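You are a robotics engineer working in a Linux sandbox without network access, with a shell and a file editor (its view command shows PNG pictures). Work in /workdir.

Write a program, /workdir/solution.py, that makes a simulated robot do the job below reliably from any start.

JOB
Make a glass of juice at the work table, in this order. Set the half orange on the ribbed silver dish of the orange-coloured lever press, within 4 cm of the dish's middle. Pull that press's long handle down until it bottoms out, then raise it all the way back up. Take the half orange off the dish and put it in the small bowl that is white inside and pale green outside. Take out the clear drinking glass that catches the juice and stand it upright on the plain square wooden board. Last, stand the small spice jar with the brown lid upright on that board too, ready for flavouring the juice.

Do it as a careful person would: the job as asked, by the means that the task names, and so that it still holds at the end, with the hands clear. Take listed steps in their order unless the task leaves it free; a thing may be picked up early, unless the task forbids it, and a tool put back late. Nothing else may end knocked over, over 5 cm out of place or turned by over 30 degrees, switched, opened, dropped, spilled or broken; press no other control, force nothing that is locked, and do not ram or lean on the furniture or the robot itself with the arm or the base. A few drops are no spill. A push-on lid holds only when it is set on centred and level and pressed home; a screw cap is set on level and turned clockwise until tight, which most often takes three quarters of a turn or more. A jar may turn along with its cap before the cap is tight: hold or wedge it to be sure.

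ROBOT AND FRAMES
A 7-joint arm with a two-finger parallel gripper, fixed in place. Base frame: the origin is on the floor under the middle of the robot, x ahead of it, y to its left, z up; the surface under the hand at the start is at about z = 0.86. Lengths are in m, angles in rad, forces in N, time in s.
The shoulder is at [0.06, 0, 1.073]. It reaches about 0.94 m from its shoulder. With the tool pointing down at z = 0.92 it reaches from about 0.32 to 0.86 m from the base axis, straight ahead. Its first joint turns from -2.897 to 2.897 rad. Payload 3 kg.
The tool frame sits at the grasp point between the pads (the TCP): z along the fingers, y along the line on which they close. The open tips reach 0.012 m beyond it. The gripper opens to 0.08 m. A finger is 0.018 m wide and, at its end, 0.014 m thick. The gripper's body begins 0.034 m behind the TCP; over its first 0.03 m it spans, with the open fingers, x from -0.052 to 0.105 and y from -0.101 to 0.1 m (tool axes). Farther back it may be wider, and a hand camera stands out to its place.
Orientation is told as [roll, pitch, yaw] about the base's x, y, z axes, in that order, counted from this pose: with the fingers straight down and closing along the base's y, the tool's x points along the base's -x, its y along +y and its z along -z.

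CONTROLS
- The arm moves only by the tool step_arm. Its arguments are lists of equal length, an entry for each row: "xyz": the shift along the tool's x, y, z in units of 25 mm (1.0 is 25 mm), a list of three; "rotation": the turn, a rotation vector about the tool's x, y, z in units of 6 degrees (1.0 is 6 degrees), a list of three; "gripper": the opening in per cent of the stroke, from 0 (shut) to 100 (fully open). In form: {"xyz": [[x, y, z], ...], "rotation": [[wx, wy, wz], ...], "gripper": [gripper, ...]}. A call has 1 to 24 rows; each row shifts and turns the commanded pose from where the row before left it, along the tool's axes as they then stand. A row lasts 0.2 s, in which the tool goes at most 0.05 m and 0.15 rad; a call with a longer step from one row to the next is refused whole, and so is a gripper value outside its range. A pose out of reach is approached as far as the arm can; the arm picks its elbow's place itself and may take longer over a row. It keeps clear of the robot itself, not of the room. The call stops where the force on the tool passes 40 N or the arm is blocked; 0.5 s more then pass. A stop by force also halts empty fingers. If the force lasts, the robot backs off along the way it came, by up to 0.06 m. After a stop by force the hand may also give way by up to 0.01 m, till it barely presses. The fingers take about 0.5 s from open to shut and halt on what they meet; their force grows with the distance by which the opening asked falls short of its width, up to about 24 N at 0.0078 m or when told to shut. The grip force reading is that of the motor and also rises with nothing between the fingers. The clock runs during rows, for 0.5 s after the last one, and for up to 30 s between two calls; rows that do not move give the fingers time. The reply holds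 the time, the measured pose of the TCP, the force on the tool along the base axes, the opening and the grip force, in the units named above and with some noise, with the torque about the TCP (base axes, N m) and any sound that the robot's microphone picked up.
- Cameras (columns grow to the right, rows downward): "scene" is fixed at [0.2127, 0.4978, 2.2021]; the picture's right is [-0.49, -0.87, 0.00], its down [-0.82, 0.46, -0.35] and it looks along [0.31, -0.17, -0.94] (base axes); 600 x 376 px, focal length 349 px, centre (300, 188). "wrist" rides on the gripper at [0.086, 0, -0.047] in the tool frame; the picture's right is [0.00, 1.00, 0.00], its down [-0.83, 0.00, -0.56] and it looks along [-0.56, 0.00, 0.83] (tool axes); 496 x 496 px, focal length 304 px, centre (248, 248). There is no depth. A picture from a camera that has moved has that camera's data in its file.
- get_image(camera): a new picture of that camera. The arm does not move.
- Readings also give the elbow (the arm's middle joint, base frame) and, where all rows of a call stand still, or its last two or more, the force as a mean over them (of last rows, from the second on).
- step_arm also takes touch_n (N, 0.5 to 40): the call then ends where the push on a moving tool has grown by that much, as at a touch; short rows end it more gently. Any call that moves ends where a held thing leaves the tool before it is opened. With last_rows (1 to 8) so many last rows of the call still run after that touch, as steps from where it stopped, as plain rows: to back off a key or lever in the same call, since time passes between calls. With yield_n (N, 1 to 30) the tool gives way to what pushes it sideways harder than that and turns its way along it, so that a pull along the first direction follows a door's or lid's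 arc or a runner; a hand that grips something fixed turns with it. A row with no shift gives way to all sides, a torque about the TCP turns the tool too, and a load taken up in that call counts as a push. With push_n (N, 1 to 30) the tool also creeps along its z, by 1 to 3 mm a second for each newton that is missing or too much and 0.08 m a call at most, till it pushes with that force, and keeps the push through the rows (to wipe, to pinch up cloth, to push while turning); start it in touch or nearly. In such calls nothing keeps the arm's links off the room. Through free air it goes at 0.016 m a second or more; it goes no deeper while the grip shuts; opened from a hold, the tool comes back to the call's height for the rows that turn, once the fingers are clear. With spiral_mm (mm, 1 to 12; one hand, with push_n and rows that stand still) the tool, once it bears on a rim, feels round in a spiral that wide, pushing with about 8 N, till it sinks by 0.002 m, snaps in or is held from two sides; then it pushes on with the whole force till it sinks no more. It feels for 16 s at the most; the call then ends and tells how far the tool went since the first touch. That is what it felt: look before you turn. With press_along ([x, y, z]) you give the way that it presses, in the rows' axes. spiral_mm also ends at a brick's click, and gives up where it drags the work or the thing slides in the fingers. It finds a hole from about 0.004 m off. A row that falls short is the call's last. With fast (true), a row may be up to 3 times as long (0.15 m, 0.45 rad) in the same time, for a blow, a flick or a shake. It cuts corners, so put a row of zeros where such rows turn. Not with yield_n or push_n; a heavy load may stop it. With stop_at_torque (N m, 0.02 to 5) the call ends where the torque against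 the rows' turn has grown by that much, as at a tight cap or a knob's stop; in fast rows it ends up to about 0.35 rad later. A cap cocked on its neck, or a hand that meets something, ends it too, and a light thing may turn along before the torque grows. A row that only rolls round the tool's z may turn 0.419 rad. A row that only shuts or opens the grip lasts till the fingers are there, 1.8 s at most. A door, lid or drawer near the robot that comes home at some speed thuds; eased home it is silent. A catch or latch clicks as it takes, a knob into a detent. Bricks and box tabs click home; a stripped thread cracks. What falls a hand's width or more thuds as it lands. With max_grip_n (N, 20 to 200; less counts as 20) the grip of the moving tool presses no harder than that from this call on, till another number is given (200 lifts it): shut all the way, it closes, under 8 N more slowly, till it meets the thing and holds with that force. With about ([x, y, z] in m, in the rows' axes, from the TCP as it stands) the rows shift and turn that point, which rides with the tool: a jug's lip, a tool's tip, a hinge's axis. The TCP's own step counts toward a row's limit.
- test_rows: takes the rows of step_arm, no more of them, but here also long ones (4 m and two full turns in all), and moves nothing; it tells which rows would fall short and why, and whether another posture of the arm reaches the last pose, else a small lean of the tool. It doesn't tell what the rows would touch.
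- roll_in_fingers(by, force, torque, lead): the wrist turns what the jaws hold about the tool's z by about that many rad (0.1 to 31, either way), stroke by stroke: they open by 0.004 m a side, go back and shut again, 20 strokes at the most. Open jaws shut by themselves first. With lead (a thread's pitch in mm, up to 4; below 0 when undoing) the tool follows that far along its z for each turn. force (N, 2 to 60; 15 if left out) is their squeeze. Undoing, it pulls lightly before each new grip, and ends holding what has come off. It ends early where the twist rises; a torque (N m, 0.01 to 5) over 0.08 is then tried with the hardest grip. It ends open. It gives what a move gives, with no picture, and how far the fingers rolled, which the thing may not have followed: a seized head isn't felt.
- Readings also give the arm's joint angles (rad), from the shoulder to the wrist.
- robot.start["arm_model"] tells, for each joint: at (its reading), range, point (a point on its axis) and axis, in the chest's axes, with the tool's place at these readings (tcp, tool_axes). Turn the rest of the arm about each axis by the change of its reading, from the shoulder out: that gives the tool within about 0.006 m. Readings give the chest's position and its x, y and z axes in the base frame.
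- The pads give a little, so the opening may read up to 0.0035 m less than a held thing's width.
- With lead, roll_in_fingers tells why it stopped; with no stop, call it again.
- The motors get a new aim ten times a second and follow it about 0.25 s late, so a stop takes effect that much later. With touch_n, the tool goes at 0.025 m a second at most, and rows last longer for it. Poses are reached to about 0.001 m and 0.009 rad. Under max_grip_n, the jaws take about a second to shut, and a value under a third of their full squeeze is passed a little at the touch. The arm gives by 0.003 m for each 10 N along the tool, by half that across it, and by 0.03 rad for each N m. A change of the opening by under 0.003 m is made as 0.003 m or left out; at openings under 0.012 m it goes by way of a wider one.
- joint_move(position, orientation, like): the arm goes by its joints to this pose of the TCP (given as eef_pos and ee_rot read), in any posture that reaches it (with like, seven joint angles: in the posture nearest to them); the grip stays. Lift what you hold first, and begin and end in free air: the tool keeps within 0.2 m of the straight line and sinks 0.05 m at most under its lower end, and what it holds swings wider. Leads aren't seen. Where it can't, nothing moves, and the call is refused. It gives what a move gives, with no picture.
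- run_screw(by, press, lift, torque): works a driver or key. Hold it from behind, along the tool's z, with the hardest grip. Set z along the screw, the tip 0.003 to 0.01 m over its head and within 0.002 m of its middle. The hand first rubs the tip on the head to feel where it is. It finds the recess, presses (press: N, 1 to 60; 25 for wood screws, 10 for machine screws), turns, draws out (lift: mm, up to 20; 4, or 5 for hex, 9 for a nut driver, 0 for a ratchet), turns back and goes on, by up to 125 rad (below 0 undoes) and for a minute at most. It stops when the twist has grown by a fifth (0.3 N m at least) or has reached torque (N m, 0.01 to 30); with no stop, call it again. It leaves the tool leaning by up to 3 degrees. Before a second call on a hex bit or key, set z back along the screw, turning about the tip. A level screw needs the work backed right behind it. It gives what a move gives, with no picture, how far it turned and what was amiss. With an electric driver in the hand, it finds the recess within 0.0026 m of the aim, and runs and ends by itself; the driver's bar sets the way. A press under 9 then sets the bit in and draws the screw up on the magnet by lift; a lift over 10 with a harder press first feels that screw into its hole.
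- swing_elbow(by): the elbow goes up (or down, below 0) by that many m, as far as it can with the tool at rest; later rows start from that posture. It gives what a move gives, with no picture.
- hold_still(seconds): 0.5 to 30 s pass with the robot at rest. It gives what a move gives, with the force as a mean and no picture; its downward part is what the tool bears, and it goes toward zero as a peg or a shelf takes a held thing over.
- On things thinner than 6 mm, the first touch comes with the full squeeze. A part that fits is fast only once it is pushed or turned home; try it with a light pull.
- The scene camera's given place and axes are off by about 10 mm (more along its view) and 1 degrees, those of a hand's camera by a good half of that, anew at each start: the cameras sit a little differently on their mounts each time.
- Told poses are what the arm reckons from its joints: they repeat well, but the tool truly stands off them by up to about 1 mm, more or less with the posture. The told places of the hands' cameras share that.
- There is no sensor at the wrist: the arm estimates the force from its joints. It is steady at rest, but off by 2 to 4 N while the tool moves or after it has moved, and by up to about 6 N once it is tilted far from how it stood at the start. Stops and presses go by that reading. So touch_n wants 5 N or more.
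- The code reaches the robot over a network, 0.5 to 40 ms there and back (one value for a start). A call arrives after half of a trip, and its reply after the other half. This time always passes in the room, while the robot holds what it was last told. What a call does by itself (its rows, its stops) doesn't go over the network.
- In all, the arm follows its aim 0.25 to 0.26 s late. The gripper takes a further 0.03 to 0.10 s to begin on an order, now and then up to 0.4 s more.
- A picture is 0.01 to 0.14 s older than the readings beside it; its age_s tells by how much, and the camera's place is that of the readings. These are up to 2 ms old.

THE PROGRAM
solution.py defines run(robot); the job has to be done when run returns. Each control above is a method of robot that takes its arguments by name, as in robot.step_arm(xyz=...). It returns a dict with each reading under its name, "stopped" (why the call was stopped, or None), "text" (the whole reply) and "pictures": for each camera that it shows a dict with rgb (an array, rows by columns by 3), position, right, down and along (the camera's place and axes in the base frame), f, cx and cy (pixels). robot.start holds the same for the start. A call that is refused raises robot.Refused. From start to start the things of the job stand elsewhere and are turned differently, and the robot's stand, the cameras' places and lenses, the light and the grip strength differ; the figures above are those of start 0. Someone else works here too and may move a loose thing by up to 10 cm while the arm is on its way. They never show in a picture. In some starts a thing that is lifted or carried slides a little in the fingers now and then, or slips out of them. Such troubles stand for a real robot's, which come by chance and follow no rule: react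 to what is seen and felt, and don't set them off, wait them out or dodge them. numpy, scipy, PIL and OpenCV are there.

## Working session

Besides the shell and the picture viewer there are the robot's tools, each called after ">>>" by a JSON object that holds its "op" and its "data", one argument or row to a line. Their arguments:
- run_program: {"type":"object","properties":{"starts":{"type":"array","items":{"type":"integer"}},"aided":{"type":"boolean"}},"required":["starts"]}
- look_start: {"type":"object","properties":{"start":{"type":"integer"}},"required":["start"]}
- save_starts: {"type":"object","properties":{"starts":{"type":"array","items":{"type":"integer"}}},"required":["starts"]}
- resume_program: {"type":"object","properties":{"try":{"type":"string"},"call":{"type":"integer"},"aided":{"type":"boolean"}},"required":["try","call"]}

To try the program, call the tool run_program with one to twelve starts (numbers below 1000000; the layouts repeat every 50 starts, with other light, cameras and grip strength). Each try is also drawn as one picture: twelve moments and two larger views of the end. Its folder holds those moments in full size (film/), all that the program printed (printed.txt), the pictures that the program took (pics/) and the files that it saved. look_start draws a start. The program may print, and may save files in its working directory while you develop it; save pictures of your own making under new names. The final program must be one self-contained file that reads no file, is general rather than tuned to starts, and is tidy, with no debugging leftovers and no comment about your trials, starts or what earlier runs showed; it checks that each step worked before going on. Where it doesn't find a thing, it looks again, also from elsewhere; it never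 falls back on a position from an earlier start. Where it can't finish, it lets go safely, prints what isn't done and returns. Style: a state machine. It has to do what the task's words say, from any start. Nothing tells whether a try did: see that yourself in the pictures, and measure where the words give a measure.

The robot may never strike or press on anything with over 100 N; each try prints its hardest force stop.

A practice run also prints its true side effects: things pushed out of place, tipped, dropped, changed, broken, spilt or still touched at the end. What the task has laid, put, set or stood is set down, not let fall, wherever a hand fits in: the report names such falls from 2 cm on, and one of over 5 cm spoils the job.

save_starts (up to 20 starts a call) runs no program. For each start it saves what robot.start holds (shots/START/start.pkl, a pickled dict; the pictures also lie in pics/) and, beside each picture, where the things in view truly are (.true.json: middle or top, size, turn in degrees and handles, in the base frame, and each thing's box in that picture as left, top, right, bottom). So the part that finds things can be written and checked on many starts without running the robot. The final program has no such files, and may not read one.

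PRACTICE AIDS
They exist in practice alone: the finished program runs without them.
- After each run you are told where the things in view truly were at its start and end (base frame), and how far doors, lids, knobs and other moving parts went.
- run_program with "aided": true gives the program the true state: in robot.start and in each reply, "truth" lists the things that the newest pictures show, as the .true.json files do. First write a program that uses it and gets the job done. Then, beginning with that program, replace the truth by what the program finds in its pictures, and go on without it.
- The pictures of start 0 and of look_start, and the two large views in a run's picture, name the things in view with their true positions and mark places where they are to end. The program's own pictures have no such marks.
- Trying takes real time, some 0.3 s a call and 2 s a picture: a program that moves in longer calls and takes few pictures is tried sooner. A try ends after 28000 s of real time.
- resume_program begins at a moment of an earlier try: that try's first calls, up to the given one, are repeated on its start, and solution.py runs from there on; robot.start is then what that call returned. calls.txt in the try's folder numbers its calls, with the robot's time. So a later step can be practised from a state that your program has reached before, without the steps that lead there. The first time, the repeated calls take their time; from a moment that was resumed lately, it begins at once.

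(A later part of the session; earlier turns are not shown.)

>>> {"op": "run_program", "data": {
  "starts": [200,209,224,227,230,235,238,239,242,245,247,249],
  "aided": false
}}

```text
start 200: the program ran to its end; ended at 294 s after 159 calls; force stops 0; side effects: orange half was let fall 2 cm into its place; picture: runs/056_start200/film.png
truly, at the start (base frame, m): orange half middle [0.415, 0.175, 0.878], turned -29.0 degrees; citrus press dish top [0.655, 0.33, 1.029], turned -90.0 degrees; citrus press lever middle [0.776, 0.33, 1.212], turned to -0.0 degrees (shut 0.0, open 106.0); muesli bowl middle [0.86, 0.138, 0.89], turned -126.0 degrees; juice glass middle [0.655, 0.33, 0.924], turned 90.0 degrees; fruit board top [0.412, 0.697, 0.871], turned -86.0 degrees; spice jar middle [0.563, -0.104, 0.903], turned -54.0 degrees
truly, at the end (base frame, m): orange half middle [0.863, 0.138, 0.9], turned 10.0 degrees; citrus press dish top [0.655, 0.33, 1.029], turned -90.0 degrees; citrus press lever middle [0.777, 0.33, 1.212], turned to -0.0 degrees (shut 0.0, open 106.0); muesli bowl middle [0.86, 0.138, 0.89], turned -126.0 degrees; juice glass middle [0.429, 0.734, 0.92], turned 178.0 degrees; fruit board top [0.412, 0.697, 0.871], turned -86.0 degrees; spice jar middle [0.407, 0.644, 0.915], turned 34.0 degrees; lid middle [0.407, 0.644, 0.954], turned 34.0 degrees; fruit board middle [0.412, 0.697, 0.866], turned -86.0 degrees
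truly, parts that move: citrus press lever turns from 0 (shut) to 106 (open) degrees: -0 at the start, -0 to 96.6 on the way, -0 at the end; oat flaker crank turns from 0 (shut) to 360 (open) degrees: 0 at the start, 0 to 0 on the way, 0 at the end; churn crank turns from 0 (shut) to 360 (open) degrees: -0 at the start, -0 to -0 on the way, -0 at the end; nutcracker lever turns from 0 (shut) to 106 (open) degrees: -0 at the start, -0 to -0 on the way, -0 at the end; churn paddle turns from 0 (shut) to 360 (open) degrees: -0 at the start, -0 to -0 on the way, -0 at the end

start 209: the program ran to its end; ended at 310 s after 181 calls; force stops 0; side effects: none; picture: runs/056_start209/film.png
truly, at the start (base frame, m): orange half middle [0.293, 0.305, 0.878], turned 92.0 degrees; citrus press dish top [0.605, 0.33, 1.029], turned -90.0 degrees; citrus press lever middle [0.726, 0.33, 1.212], turned to -0.0 degrees (shut 0.0, open 106.0); muesli bowl middle [0.631, 0.163, 0.89], turned 76.0 degrees; juice glass middle [0.605, 0.33, 0.924], turned 90.0 degrees; fruit board top [0.382, 0.694, 0.871], turned 178.0 degrees; spice jar middle [0.349, 0.144, 0.903], turned 136.0 degrees
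truly, at the end (base frame, m): orange half middle [0.63, 0.164, 0.9], turned 154.0 degrees; citrus press dish top [0.605, 0.33, 1.029], turned -90.0 degrees; citrus press lever middle [0.726, 0.33, 1.212], turned to -0.0 degrees (shut 0.0, open 106.0); muesli bowl middle [0.631, 0.164, 0.89], turned 76.0 degrees; juice glass middle [0.392, 0.737, 0.92], turned 156.0 degrees; fruit board top [0.382, 0.694, 0.871], turned 178.0 degrees; spice jar middle [0.396, 0.651, 0.915], turned 22.0 degrees; lid middle [0.396, 0.651, 0.954], turned 22.0 degrees; citrus press middle [0.55, 0.33, 0.976], turned -90.0 degrees; walnut middle [0.578, 0.546, 0.881], turned 90.0 degrees; fruit board middle [0.382, 0.694, 0.866], turned 178.0 degrees; walnut middle [0.614, 0.544, 0.877], turned 98.0 degrees; walnut middle [0.584, 0.594, 0.88], turned 91.0 degrees; nut tray middle [0.6, 0.59, 0.87], turned 90.0 degrees; walnut middle [0.578, 0.634, 0.88], turned 90.0 degrees; walnut middle [0.623, 0.59, 0.881], turned 90.0 degrees
truly, parts that move: citrus press lever turns from 0 (shut) to 106 (open) degrees: -0 at the start, -0 to 96.4 on the way, -0 at the end; oat flaker crank turns from 0 (shut) to 360 (open) degrees: 0 at the start, 0 to 0 on the way, 0 at the end; churn crank turns from 0 (shut) to 360 (open) degrees: -0 at the start, -0 to -0 on the way, -0 at the end; nutcracker lever turns from 0 (shut) to 106 (open) degrees: -0 at the start, -0 to -0 on the way, -0 at the end; churn paddle turns from 0 (shut) to 360 (open) degrees: -0 at the start, -0 to -0 on the way, -0 at the end
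take_orange: the orange has left the fingers

start 224: the program ran to its end; ended at 291 s after 168 calls; force stops 0; side effects: none; picture: runs/056_start224/film.png
truly, at the start (base frame, m): orange half middle [0.39, 0.141, 0.878], turned -145.0 degrees; citrus press dish top [0.605, 0.28, 1.029], turned -90.0 degrees; citrus press lever middle [0.726, 0.28, 1.212], turned to -0.0 degrees (shut 0.0, open 106.0); muesli bowl middle [0.814, 0.03, 0.89], turned 24.0 degrees; juice glass middle [0.605, 0.28, 0.924], turned 90.0 degrees; fruit board top [0.362, 0.489, 0.871], turned 26.0 degrees; spice jar middle [0.378, -0.011, 0.903], turned 11.0 degrees
truly, at the end (base frame, m): orange half middle [0.818, 0.029, 0.9], turned -116.0 degrees; citrus press dish top [0.606, 0.282, 1.029], turned -91.0 degrees; citrus press lever middle [0.727, 0.28, 1.212], turned to -0.0 degrees (shut 0.0, open 106.0); muesli bowl middle [0.814, 0.03, 0.89], turned 24.0 degrees; juice glass middle [0.385, 0.526, 0.92], turned 98.0 degrees; fruit board top [0.362, 0.489, 0.871], turned 25.0 degrees; spice jar middle [0.336, 0.445, 0.915], turned 41.0 degrees; lid middle [0.336, 0.445, 0.954], turned 41.0 degrees; fruit board middle [0.362, 0.489, 0.866], turned 25.0 degrees; walnut middle [0.578, 0.496, 0.881], turned 90.0 degrees; citrus press middle [0.551, 0.283, 0.976], turned -91.0 degrees; walnut middle [0.584, 0.544, 0.88], turned 91.0 degrees; walnut middle [0.614, 0.494, 0.877], turned 98.0 degrees; walnut middle [0.578, 0.584, 0.88], turned 90.0 degrees; walnut middle [0.623, 0.54, 0.881], turned 90.0 degrees; nut tray middle [0.6, 0.54, 0.87], turned 90.0 degrees
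truly, parts that move: citrus press lever turns from 0 (shut) to 106 (open) degrees: -0 at the start, -0 to 96.5 on the way, -0 at the end; oat flaker crank turns from 0 (shut) to 360 (open) degrees: 0 at the start, 0 to 0 on the way, 0 at the end; churn crank turns from 0 (shut) to 360 (open) degrees: -0 at the start, -0 to -0 on the way, -0 at the end; nutcracker lever turns from 0 (shut) to 106 (open) degrees: -0 at the start, -0 to -0 on the way, -0 at the end; churn paddle turns from 0 (shut) to 360 (open) degrees: -0 at the start, -0 to -0 on the way, -0 at the end
take_orange: the orange is not where it was

start 227: the program ran to its end; ended at 318 s after 190 calls; force stops 0; side effects: none; picture: runs/056_start227/film.png
truly, at the start (base frame, m): orange half middle [0.429, 0.12, 0.878], turned 161.0 degrees; citrus press dish top [0.655, 0.28, 1.029], turned -90.0 degrees; citrus press lever middle [0.776, 0.28, 1.212], turned to -0.0 degrees (shut 0.0, open 106.0); muesli bowl middle [0.74, 0.089, 0.89], turned -95.0 degrees; juice glass middle [0.655, 0.28, 0.924], turned 90.0 degrees; fruit board top [0.44, 0.644, 0.871], turned -104.0 degrees; spice jar middle [0.419, -0.013, 0.903], turned 111.0 degrees
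truly, at the end (base frame, m): orange half middle [0.739, 0.089, 0.9], turned 162.0 degrees; citrus press lever middle [0.778, 0.28, 1.212], turned to -0.0 degrees (shut 0.0, open 106.0); muesli bowl middle [0.74, 0.089, 0.89], turned -95.0 degrees; juice glass middle [0.454, 0.677, 0.92], turned 160.0 degrees; fruit board top [0.44, 0.644, 0.871], turned -104.0 degrees; spice jar middle [0.428, 0.589, 0.915], turned 156.0 degrees; lid middle [0.428, 0.589, 0.954], turned 156.0 degrees; walnut middle [0.628, 0.496, 0.881], turned 90.0 degrees; walnut middle [0.633, 0.545, 0.88], turned 91.0 degrees; walnut middle [0.664, 0.494, 0.877], turned 98.0 degrees; walnut middle [0.673, 0.54, 0.881], turned 90.0 degrees; walnut middle [0.628, 0.584, 0.88], turned 90.0 degrees; nut tray middle [0.65, 0.54, 0.87], turned 90.0 degrees; walnut middle [0.681, 0.579, 0.878], turned 80.0 degrees; citrus press middle [0.601, 0.283, 0.976], turned -91.0 degrees; fruit board middle [0.44, 0.644, 0.866], turned -104.0 degrees
truly, parts that move: citrus press lever turns from 0 (shut) to 106 (open) degrees: -0 at the start, -0 to 96.4 on the way, -0 at the end; oat flaker crank turns from 0 (shut) to 360 (open) degrees: 0 at the start, 0 to 0 on the way, 0 at the end; churn crank turns from 0 (shut) to 360 (open) degrees: -0 at the start, -0 to -0 on the way, -0 at the end; nutcracker lever turns from 0 (shut) to 106 (open) degrees: -0 at the start, -0 to -0 on the way, -0 at the end; churn paddle turns from 0 (shut) to 360 (open) degrees: -0 at the start, -0 to -0 on the way, -0 at the end
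take_orange: the orange is not where it was
take_orange: the orange is not where it was

start 230: the program ran to its end; ended at 278 s after 155 calls; force stops 0; side effects: none; picture: runs/056_start230/film.png
truly, at the start (base frame, m): orange half middle [0.353, -0.289, 0.878], turned 141.0 degrees; citrus press dish top [0.626, -0.301, 1.029], turned -135.0 degrees; citrus press lever middle [0.712, -0.386, 1.212], turned to -0.0 degrees (shut 0.0, open 106.0); muesli bowl middle [0.515, -0.645, 0.89], turned 150.0 degrees; juice glass middle [0.626, -0.301, 0.924], turned 45.0 degrees; fruit board top [0.676, 0.074, 0.871], turned -10.0 degrees; spice jar middle [0.297, -0.482, 0.903], turned -101.0 degrees
truly, at the end (base frame, m): orange half middle [0.517, -0.648, 0.9], turned 68.0 degrees; citrus press dish top [0.626, -0.3, 1.029], turned -135.0 degrees; citrus press lever middle [0.712, -0.386, 1.212], turned to -0.0 degrees (shut 0.0, open 106.0); muesli bowl middle [0.513, -0.645, 0.89], turned 151.0 degrees; juice glass middle [0.733, 0.081, 0.92], turned 46.0 degrees; fruit board top [0.676, 0.074, 0.871], turned -10.0 degrees; spice jar middle [0.644, 0.051, 0.915], turned -32.0 degrees; lid middle [0.644, 0.051, 0.954], turned -32.0 degrees; fruit board middle [0.676, 0.074, 0.866], turned -10.0 degrees; walnut middle [0.798, -0.098, 0.88], turned 46.0 degrees; walnut middle [0.759, -0.129, 0.881], turned 45.0 degrees; walnut middle [0.822, -0.066, 0.88], turned 45.0 degrees; walnut middle [0.822, -0.129, 0.881], turned 45.0 degrees; walnut middle [0.783, -0.156, 0.877], turned 53.0 degrees; nut tray middle [0.806, -0.113, 0.87], turned 45.0 degrees; walnut middle [0.855, -0.108, 0.878], turned 35.0 degrees
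truly, parts that move: citrus press lever turns from 0 (shut) to 106 (open) degrees: -0 at the start, -0 to 96.5 on the way, -0 at the end; oat flaker crank turns from 0 (shut) to 360 (open) degrees: 0 at the start, 0 to 0 on the way, 0 at the end; churn crank turns from 0 (shut) to 360 (open) degrees: -0 at the start, -0 to -0 on the way, -0 at the end; nutcracker lever turns from 0 (shut) to 106 (open) degrees: -0 at the start, -0 to -0 on the way, -0 at the end; churn paddle turns from 0 (shut) to 360 (open) degrees: -0 at the start, -0 to -0 on the way, -0 at the end

start 235: the program ran to its end; ended at 288 s after 160 calls; force stops 0; side effects: none; picture: runs/056_start235/film.png
truly, at the start (base frame, m): orange half middle [0.306, 0.248, 0.878], turned -119.0 degrees; citrus press dish top [0.605, 0.28, 1.029], turned -90.0 degrees; citrus press lever middle [0.726, 0.28, 1.212], turned to -0.0 degrees (shut 0.0, open 106.0); muesli bowl middle [0.638, -0.064, 0.89], turned 165.0 degrees; juice glass middle [0.605, 0.28, 0.924], turned 90.0 degrees; fruit board top [0.422, 0.466, 0.871], turned 86.0 degrees; spice jar middle [0.408, -0.165, 0.903], turned -97.0 degrees
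truly, at the end (base frame, m): orange half middle [0.637, -0.064, 0.9], turned -106.0 degrees; citrus press dish top [0.605, 0.28, 1.029], turned -90.0 degrees; citrus press lever middle [0.726, 0.28, 1.212], turned to -0.0 degrees (shut 0.0, open 106.0); muesli bowl middle [0.638, -0.064, 0.89], turned 166.0 degrees; juice glass middle [0.446, 0.5, 0.92], turned 163.0 degrees; fruit board top [0.422, 0.466, 0.871], turned 86.0 degrees; spice jar middle [0.393, 0.421, 0.915], turned -50.0 degrees; lid middle [0.393, 0.421, 0.954], turned -50.0 degrees; citrus press middle [0.55, 0.28, 0.976], turned -90.0 degrees; fruit board middle [0.422, 0.466, 0.866], turned 86.0 degrees; walnut middle [0.578, 0.496, 0.881], turned 90.0 degrees; walnut middle [0.614, 0.494, 0.877], turned 98.0 degrees; walnut middle [0.583, 0.545, 0.88], turned 91.0 degrees; walnut middle [0.623, 0.54, 0.881], turned 90.0 degrees; nut tray middle [0.6, 0.54, 0.87], turned 90.0 degrees; walnut middle [0.578, 0.584, 0.88], turned 90.0 degrees
truly, parts that move: citrus press lever turns from 0 (shut) to 106 (open) degrees: -0 at the start, -0 to 96.4 on the way, -0 at the end; oat flaker crank turns from 0 (shut) to 360 (open) degrees: 0 at the start, 0 to 0 on the way, 0 at the end; churn crank turns from 0 (shut) to 360 (open) degrees: -0 at the start, -0 to -0 on the way, -0 at the end; nutcracker lever turns from 0 (shut) to 106 (open) degrees: -0 at the start, -0 to -0 on the way, -0 at the end; churn paddle turns from 0 (shut) to 360 (open) degrees: -0 at the start, -0 to -0 on the way, -0 at the end

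start 238: the program ran to its end; ended at 281 s after 157 calls; force stops 0; side effects: none; picture: runs/056_start238/film.png
truly, at the start (base frame, m): orange half middle [0.304, 0.262, 0.878], turned 28.0 degrees; citrus press dish top [0.605, 0.28, 1.029], turned -90.0 degrees; citrus press lever middle [0.726, 0.28, 1.212], turned to -0.0 degrees (shut 0.0, open 106.0); muesli bowl middle [0.673, 0.125, 0.89], turned 45.0 degrees; juice glass middle [0.605, 0.28, 0.924], turned 90.0 degrees; fruit board top [0.365, 0.641, 0.871], turned -36.0 degrees; spice jar middle [0.339, -0.147, 0.903], turned 86.0 degrees
truly, at the end (base frame, m): orange half middle [0.676, 0.128, 0.9], turned 77.0 degrees; citrus press dish top [0.606, 0.282, 1.029], turned -91.0 degrees; citrus press lever middle [0.727, 0.28, 1.212], turned to -0.0 degrees (shut 0.0, open 106.0); muesli bowl middle [0.673, 0.126, 0.89], turned 45.0 degrees; juice glass middle [0.385, 0.681, 0.92], turned 155.0 degrees; fruit board top [0.365, 0.641, 0.871], turned -36.0 degrees; spice jar middle [0.341, 0.597, 0.915], turned 104.0 degrees; lid middle [0.341, 0.597, 0.954], turned 104.0 degrees; fruit board middle [0.365, 0.641, 0.866], turned -36.0 degrees; walnut middle [0.578, 0.584, 0.88], turned 90.0 degrees; walnut middle [0.583, 0.545, 0.88], turned 91.0 degrees
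truly, parts that move: citrus press lever turns from 0 (shut) to 106 (open) degrees: -0 at the start, -0 to 96.8 on the way, -0 at the end; oat flaker crank turns from 0 (shut) to 360 (open) degrees: 0 at the start, 0 to 0 on the way, 0 at the end; churn crank turns from 0 (shut) to 360 (open) degrees: -0 at the start, -0 to -0 on the way, -0 at the end; nutcracker lever turns from 0 (shut) to 106 (open) degrees: -0 at the start, -0 to -0 on the way, -0 at the end; churn paddle turns from 0 (shut) to 360 (open) degrees: -0 at the start, -0 to -0 on the way, -0 at the end

start 239: the program ran to its end; ended at 281 s after 159 calls; force stops 0; side effects: none; picture: runs/056_start239/film.png
truly, at the start (base frame, m): orange half middle [0.418, 0.147, 0.878], turned -178.0 degrees; citrus press dish top [0.605, 0.28, 1.029], turned -90.0 degrees; citrus press lever middle [0.726, 0.28, 1.212], turned to -0.0 degrees (shut 0.0, open 106.0); muesli bowl middle [0.555, 0.079, 0.89], turned 161.0 degrees; juice glass middle [0.605, 0.28, 0.924], turned 90.0 degrees; fruit board top [0.429, 0.511, 0.871], turned 95.0 degrees; spice jar middle [0.617, -0.074, 0.903], turned -110.0 degrees
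truly, at the end (base frame, m): orange half middle [0.554, 0.079, 0.9], turned -111.0 degrees; citrus press dish top [0.605, 0.28, 1.029], turned -90.0 degrees; citrus press lever middle [0.726, 0.28, 1.212], turned to -0.0 degrees (shut 0.0, open 106.0); muesli bowl middle [0.555, 0.079, 0.89], turned 161.0 degrees; juice glass middle [0.449, 0.55, 0.92], turned 95.0 degrees; fruit board top [0.429, 0.511, 0.871], turned 95.0 degrees; spice jar middle [0.398, 0.471, 0.915], turned -6.0 degrees; lid middle [0.398, 0.471, 0.954], turned -6.0 degrees; walnut middle [0.578, 0.496, 0.881], turned 90.0 degrees; walnut middle [0.583, 0.545, 0.88], turned 91.0 degrees; fruit board middle [0.429, 0.511, 0.866], turned 95.0 degrees; walnut middle [0.614, 0.494, 0.877], turned 98.0 degrees; walnut middle [0.623, 0.54, 0.881], turned 90.0 degrees; walnut middle [0.578, 0.584, 0.88], turned 90.0 degrees; citrus press middle [0.55, 0.281, 0.976], turned -90.0 degrees; nut tray middle [0.6, 0.54, 0.87], turned 90.0 degrees
truly, parts that move: citrus press lever turns from 0 (shut) to 106 (open) degrees: -0 at the start, -0 to 96.4 on the way, -0 at the end; oat flaker crank turns from 0 (shut) to 360 (open) degrees: 0 at the start, 0 to 0 on the way, 0 at the end; churn crank turns from 0 (shut) to 360 (open) degrees: -0 at the start, -0 to -0 on the way, -0 at the end; nutcracker lever turns from 0 (shut) to 106 (open) degrees: -0 at the start, -0 to -0 on the way, -0 at the end; churn paddle turns from 0 (shut) to 360 (open) degrees: -0 at the start, -0 to -0 on the way, -0 at the end

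start 242: the program ran to its end; ended at 268 s after 155 calls; force stops 0; side effects: none; picture: runs/056_start242/film.png
truly, at the start (base frame, m): orange half middle [0.495, 0.105, 0.878], turned 136.0 degrees; citrus press dish top [0.605, 0.28, 1.029], turned -90.0 degrees; citrus press lever middle [0.726, 0.28, 1.212], turned to -0.0 degrees (shut 0.0, open 106.0); muesli bowl middle [0.526, -0.12, 0.89], turned -132.0 degrees; juice glass middle [0.605, 0.28, 0.924], turned 90.0 degrees; fruit board top [0.379, 0.585, 0.871], turned -22.0 degrees; spice jar middle [0.296, 0.034, 0.903], turned -144.0 degrees
truly, at the end (base frame, m): orange half middle [0.525, -0.119, 0.9], turned 18.0 degrees; citrus press dish top [0.606, 0.282, 1.029], turned -91.0 degrees; citrus press lever middle [0.727, 0.28, 1.212], turned to -0.0 degrees (shut 0.0, open 106.0); muesli bowl middle [0.526, -0.12, 0.89], turned -132.0 degrees; juice glass middle [0.409, 0.619, 0.92], turned 161.0 degrees; fruit board top [0.379, 0.585, 0.871], turned -22.0 degrees; spice jar middle [0.362, 0.539, 0.915], turned 74.0 degrees; lid middle [0.362, 0.539, 0.954], turned 74.0 degrees; walnut middle [0.584, 0.544, 0.88], turned 91.0 degrees; walnut middle [0.578, 0.584, 0.88], turned 90.0 degrees; walnut middle [0.578, 0.496, 0.881], turned 90.0 degrees; fruit board middle [0.379, 0.585, 0.866], turned -22.0 degrees; walnut middle [0.623, 0.54, 0.881], turned 90.0 degrees; walnut middle [0.614, 0.494, 0.877], turned 98.0 degrees; nut tray middle [0.6, 0.54, 0.87], turned 90.0 degrees; walnut middle [0.631, 0.578, 0.878], turned 80.0 degrees
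truly, parts that move: citrus press lever turns from 0 (shut) to 106 (open) degrees: -0 at the start, -0 to 96.5 on the way, -0 at the end; oat flaker crank turns from 0 (shut) to 360 (open) degrees: 0 at the start, 0 to 0 on the way, 0 at the end; churn crank turns from 0 (shut) to 360 (open) degrees: -0 at the start, -0 to -0 on the way, -0 at the end; nutcracker lever turns from 0 (shut) to 106 (open) degrees: -0 at the start, -0 to -0 on the way, -0 at the end

start 245: the program ran to its end; ended at 277 s after 157 calls; force stops 0; side effects: none; picture: runs/056_start245/film.png
truly, at the start (base frame, m): orange half middle [0.321, 0.213, 0.878], turned 104.0 degrees; citrus press dish top [0.605, 0.28, 1.029], turned -90.0 degrees; citrus press lever middle [0.726, 0.28, 1.212], turned to -0.0 degrees (shut 0.0, open 106.0); muesli bowl middle [0.676, 0.124, 0.89], turned -149.0 degrees; juice glass middle [0.605, 0.28, 0.924], turned 90.0 degrees; fruit board top [0.383, 0.655, 0.871], turned -95.0 degrees; spice jar middle [0.448, -0.164, 0.903], turned -170.0 degrees
truly, at the end (base frame, m): orange half middle [0.676, 0.124, 0.9], turned 166.0 degrees; citrus press dish top [0.605, 0.28, 1.029], turned -90.0 degrees; citrus press lever middle [0.726, 0.28, 1.212], turned to -0.0 degrees (shut 0.0, open 106.0); muesli bowl middle [0.676, 0.124, 0.89], turned -149.0 degrees; juice glass middle [0.395, 0.691, 0.92], turned 165.0 degrees; fruit board top [0.383, 0.655, 0.871], turned -95.0 degrees; spice jar middle [0.376, 0.601, 0.915], turned -100.0 degrees; lid middle [0.376, 0.601, 0.954], turned -100.0 degrees; walnut middle [0.578, 0.496, 0.881], turned 90.0 degrees; walnut middle [0.583, 0.545, 0.88], turned 91.0 degrees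; walnut middle [0.623, 0.54, 0.881], turned 90.0 degrees; walnut middle [0.614, 0.494, 0.877], turned 98.0 degrees; walnut middle [0.578, 0.584, 0.88], turned 90.0 degrees; nut tray middle [0.6, 0.54, 0.87], turned 90.0 degrees; walnut middle [0.631, 0.578, 0.878], turned 80.0 degrees; citrus press middle [0.55, 0.28, 0.976], turned -90.0 degrees
truly, parts that move: citrus press lever turns from 0 (shut) to 106 (open) degrees: -0 at the start, -0 to 96.4 on the way, -0 at the end; oat flaker crank turns from 0 (shut) to 360 (open) degrees: 0 at the start, 0 to 0 on the way, 0 at the end; churn crank turns from 0 (shut) to 360 (open) degrees: -0 at the start, -0 to -0 on the way, -0 at the end; nutcracker lever turns from 0 (shut) to 106 (open) degrees: -0 at the start, -0 to -0 on the way, -0 at the end; churn paddle turns from 0 (shut) to 360 (open) degrees: -0 at the start, -0 to -0 on the way, -0 at the end

start 247: the program ran to its end; ended at 293 s after 171 calls; force stops 0; side effects: none; picture: runs/056_start247/film.png
truly, at the start (base frame, m): orange half middle [0.394, 0.142, 0.878], turned -122.0 degrees; citrus press dish top [0.605, 0.28, 1.029], turned -90.0 degrees; citrus press lever middle [0.726, 0.28, 1.212], turned to -0.0 degrees (shut 0.0, open 106.0); muesli bowl middle [0.621, -0.117, 0.89], turned -116.0 degrees; juice glass middle [0.605, 0.28, 0.924], turned 90.0 degrees; fruit board top [0.397, 0.617, 0.871], turned -94.0 degrees; spice jar middle [0.461, 0.03, 0.903], turned 9.0 degrees
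truly, at the end (base frame, m): orange half middle [0.62, -0.116, 0.9], turned 121.0 degrees; citrus press lever middle [0.726, 0.28, 1.212], turned to -0.0 degrees (shut 0.0, open 106.0); muesli bowl middle [0.621, -0.117, 0.89], turned -116.0 degrees; juice glass middle [0.416, 0.663, 0.92], turned 162.0 degrees; fruit board top [0.397, 0.617, 0.871], turned -94.0 degrees; spice jar middle [0.395, 0.574, 0.915], turned 61.0 degrees; lid middle [0.395, 0.574, 0.954], turned 61.0 degrees; walnut middle [0.578, 0.496, 0.881], turned 90.0 degrees; walnut middle [0.614, 0.494, 0.877], turned 98.0 degrees; walnut middle [0.584, 0.544, 0.88], turned 91.0 degrees; walnut middle [0.623, 0.54, 0.881], turned 90.0 degrees; walnut middle [0.578, 0.584, 0.88], turned 90.0 degrees; nut tray middle [0.6, 0.54, 0.87], turned 90.0 degrees; citrus press middle [0.55, 0.28, 0.976], turned -90.0 degrees; walnut middle [0.631, 0.578, 0.878], turned 80.0 degrees; fruit board middle [0.397, 0.617, 0.866], turned -94.0 degrees
truly, parts that move: citrus press lever turns from 0 (shut) to 106 (open) degrees: -0 at the start, -0 to 96.4 on the way, -0 at the end; oat flaker crank turns from 0 (shut) to 360 (open) degrees: 0 at the start, 0 to 0 on the way, 0 at the end; churn crank turns from 0 (shut) to 360 (open) degrees: -0 at the start, -0 to -0 on the way, -0 at the end; nutcracker lever turns from 0 (shut) to 106 (open) degrees: -0 at the start, -0 to -0 on the way, -0 at the end; churn paddle turns from 0 (shut) to 360 (open) degrees: -0 at the start, -0 to -0 on the way, -0 at the end
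take_orange: a pose is out of reach

start 249: the program ran to its end; ended at 277 s after 155 calls; force stops 0; side effects: none; picture: runs/056_start249/film.png
truly, at the start (base frame, m): orange half middle [0.323, -0.07, 0.878], turned -54.0 degrees; citrus press dish top [0.605, 0.08, 1.029], turned -90.0 degrees; citrus press lever middle [0.726, 0.08, 1.212], turned to -0.0 degrees (shut 0.0, open 106.0); muesli bowl middle [0.614, -0.358, 0.89], turned 25.0 degrees; juice glass middle [0.605, 0.08, 0.924], turned 90.0 degrees; fruit board top [0.366, 0.533, 0.871], turned -167.0 degrees; spice jar middle [0.29, -0.4, 0.903], turned 47.0 degrees
truly, at the end (base frame, m): orange half middle [0.613, -0.357, 0.9], turned 161.0 degrees; citrus press dish top [0.605, 0.08, 1.029], turned -90.0 degrees; citrus press lever middle [0.726, 0.08, 1.212], turned to -0.0 degrees (shut 0.0, open 106.0); muesli bowl middle [0.614, -0.358, 0.89], turned 25.0 degrees; juice glass middle [0.377, 0.573, 0.92], turned 161.0 degrees; fruit board top [0.366, 0.533, 0.871], turned -167.0 degrees; spice jar middle [0.328, 0.488, 0.915], turned -146.0 degrees; lid middle [0.328, 0.488, 0.954], turned -146.0 degrees; fruit board middle [0.366, 0.533, 0.866], turned -167.0 degrees; walnut middle [0.578, 0.384, 0.88], turned 90.0 degrees; walnut middle [0.584, 0.344, 0.88], turned 91.0 degrees; waffle plate middle [0.615, 0.53, 0.869], turned 90.0 degrees; walnut middle [0.631, 0.378, 0.878], turned 80.0 degrees; walnut middle [0.578, 0.296, 0.881], turned 90.0 degrees; walnut middle [0.623, 0.34, 0.881], turned 90.0 degrees; nut tray middle [0.6, 0.34, 0.87], turned 90.0 degrees
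truly, parts that move: citrus press lever turns from 0 (shut) to 106 (open) degrees: -0 at the start, -0 to 96.4 on the way, -0 at the end; oat flaker crank turns from 0 (shut) to 360 (open) degrees: 0 at the start, 0 to 0 on the way, 0 at the end; churn crank turns from 0 (shut) to 360 (open) degrees: -0 at the start, -0 to -0 on the way, -0 at the end; nutcracker lever turns from 0 (shut) to 106 (open) degrees: -0 at the start, -0 to -0 on the way, -0 at the end; churn paddle turns from 0 (shut) to 360 (open) degrees: -0 at the start, -0 to -0 on the way, -0 at the end
```

```bash
cd /workdir && cmp solution.py runs/056_start249/solution.py && cmp solution.py runs/055_start202/solution.py && echo "same file as tried" && cat > dev/m56.py <<'EOF'
import numpy as np
R = {200:((.863,.138),(.86,.138),(.429,.734),(.412,.697,-86),(.407,.644)),
209:((.63,.164),(.631,.164),(.392,.737),(.382,.694,178),(.396,.651)),
224:((.818,.029),(.814,.03),(.385,.526),(.362,.489,25),(.336,.445)),
227:((.739,.089),(.74,.089),(.454,.677),(.44,.644,-104),(.428,.589)),
230:((.517,-.648),(.513,-.645),(.733,.081),(.676,.074,-10),(.644,.051)),
235:((.637,-.064),(.638,-.064),(.446,.5),(.422,.466,86),(.393,.421)),
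238:((.676,.128),(.673,.126),(.385,.681),(.365,.641,-36),(.341,.597)),
239:((.554,.079),(.555,.079),(.449,.55),(.429,.511,95),(.398,.471)),
242:((.525,-.119),(.526,-.12),(.409,.619),(.379,.585,-22),(.362,.539)),
245:((.676,.124),(.676,.124),(.395,.691),(.383,.655,-95),(.376,.601)),
247:((.62,-.116),(.621,-.117),(.416,.663),(.397,.617,-94),(.395,.574)),
249:((.613,-.357),(.614,-.358),(.377,.573),(.366,.533,-167),(.328,.488))}
for k,(o,b,g,bd,j) in R.items():
    a=np.radians(bd[2]); M=np.array([[np.cos(a),np.sin(a)],[-np.sin(a),np.cos(a)]])
    f=lambda p: np.abs(M@(np.array(p)-bd[:2])).max()
    print(k,'peel off middle %.0f mm'%(1e3*np.hypot(o[0]-b[0],o[1]-b[1])),'| margin to board edge: glass %.0f, jar %.0f mm'%(97.5-34-1e3*f(g),97.5-22-1e3*f(j)))
EOF
python dev/m56.py; grep -c "" runs/05[56]_*/printed.txt | grep -v ':0'; grep -h . runs/05[56]_*/printed.txt | sort | uniq -c
```

```text
same file as tried
200 peel off middle 3 mm | margin to board edge: glass 28, jar 23 mm
209 peel off middle 1 mm | margin to board edge: glass 20, jar 33 mm
224 peel off middle 4 mm | margin to board edge: glass 27, jar 33 mm
227 peel off middle 1 mm | margin to board edge: glass 28, jar 19 mm
230 peel off middle 5 mm | margin to board edge: glass 9, jar 47 mm
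235 peel off middle 1 mm | margin to board edge: glass 28, jar 29 mm
238 peel off middle 4 mm | margin to board edge: glass 19, jar 26 mm
239 peel off middle 1 mm | margin to board edge: glass 26, jar 38 mm
242 peel off middle 1 mm | margin to board edge: glass 21, jar 26 mm
245 peel off middle 0 mm | margin to board edge: glass 27, jar 21 mm
247 peel off middle 1 mm | margin to board edge: glass 16, jar 32 mm
249 peel off middle 1 mm | margin to board edge: glass 27, jar 28 mm
runs/055_start202/printed.txt:6
runs/055_start203/printed.txt:1
runs/056_start209/printed.txt:1
runs/056_start224/printed.txt:1
runs/056_start227/printed.txt:2
runs/056_start247/printed.txt:1
      1 fill_bowl: the orange has left the fingers
      1 take_glass: the glass has left the fingers
      2 take_jar: the jar has left the fingers
      1 take_orange: a pose is out of reach
      2 take_orange: the orange has left the fingers
      5 take_orange: the orange is not where it was
```

View /workdir/runs/056_start227/film.png

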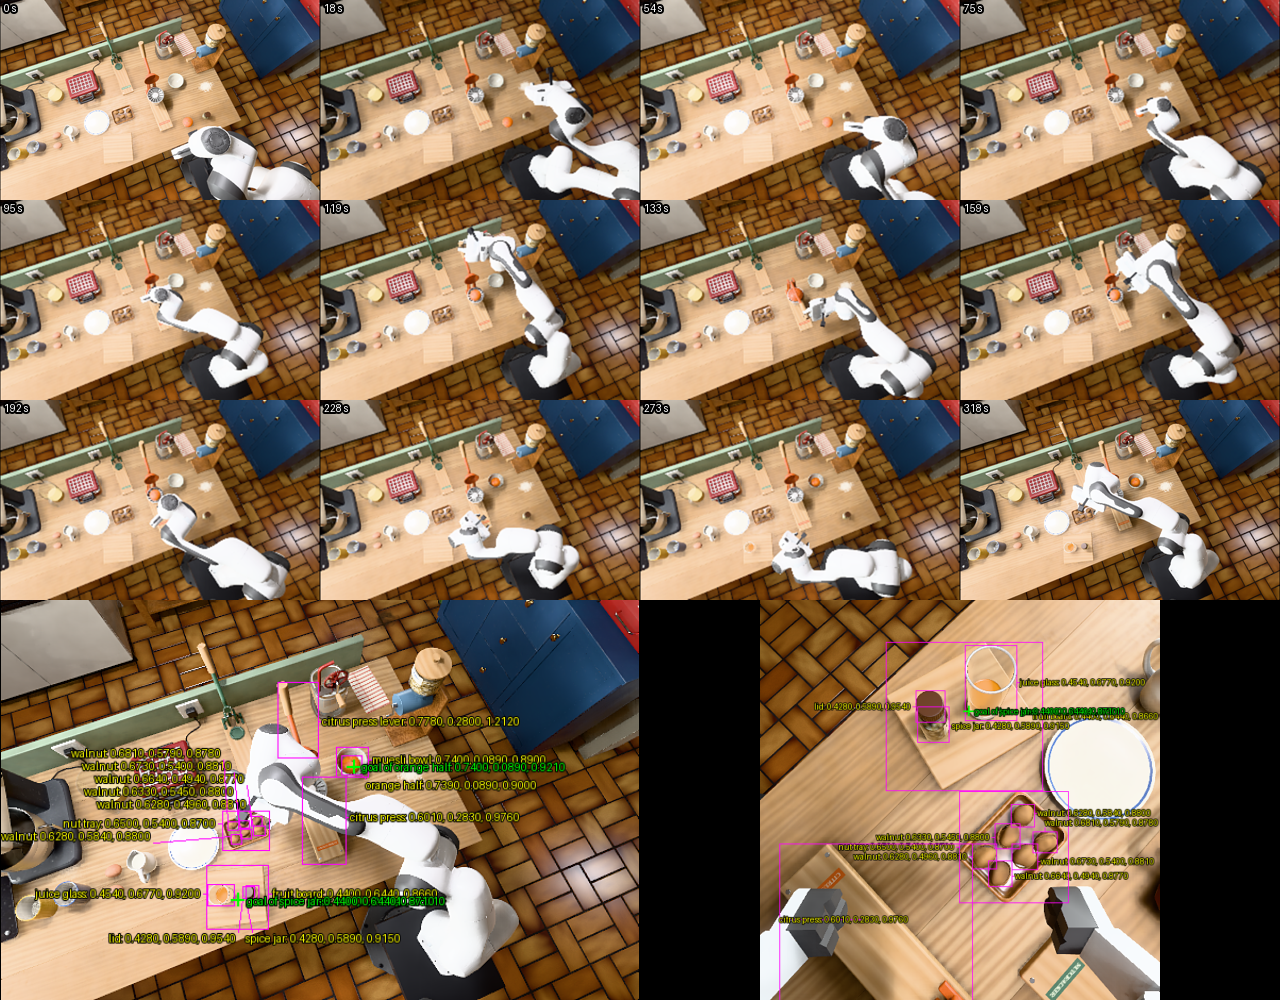

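View /workdir/runs/056_start209/film.png

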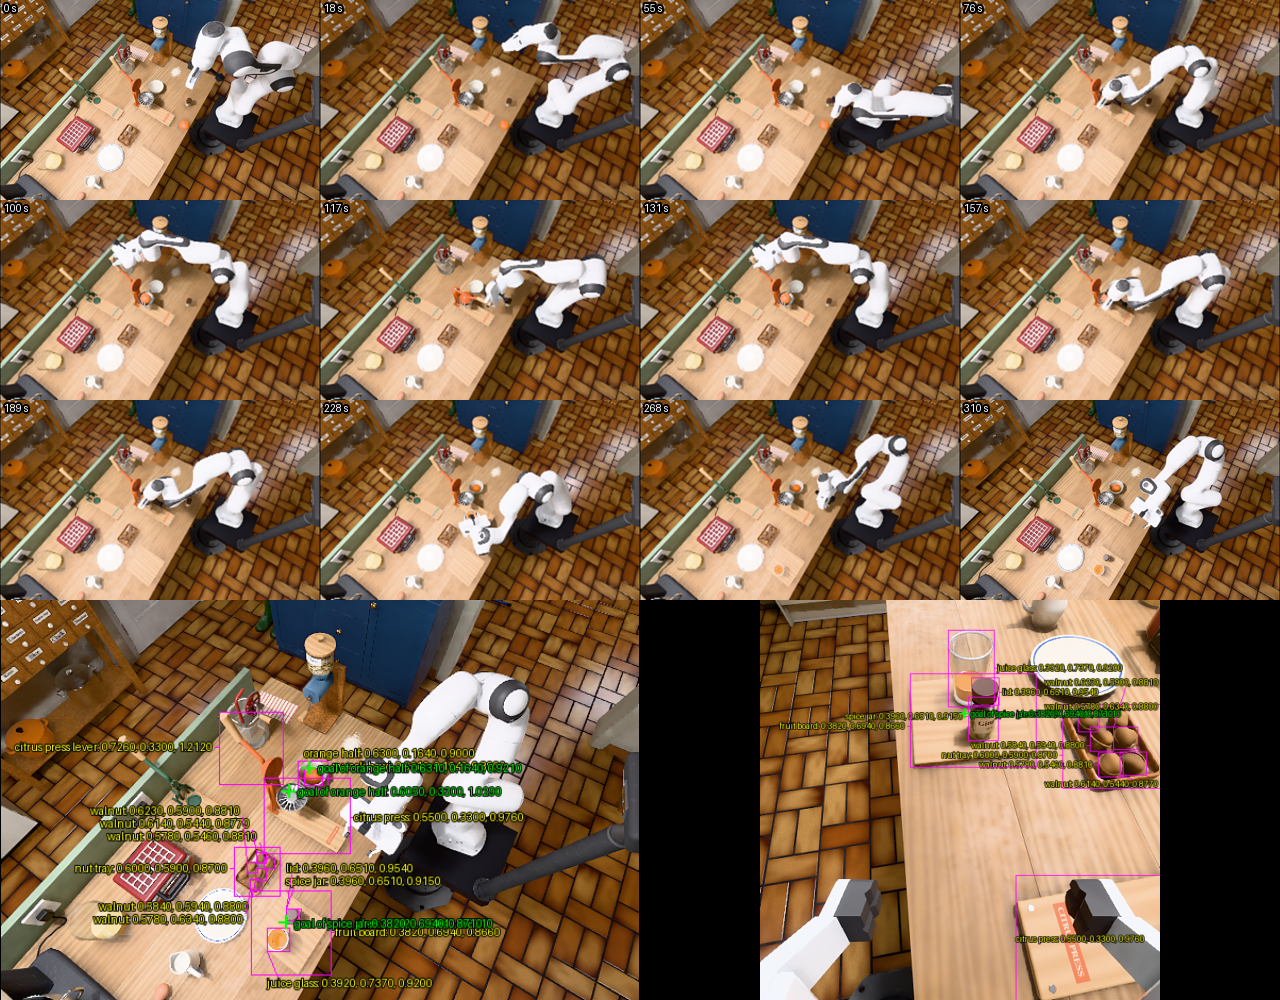

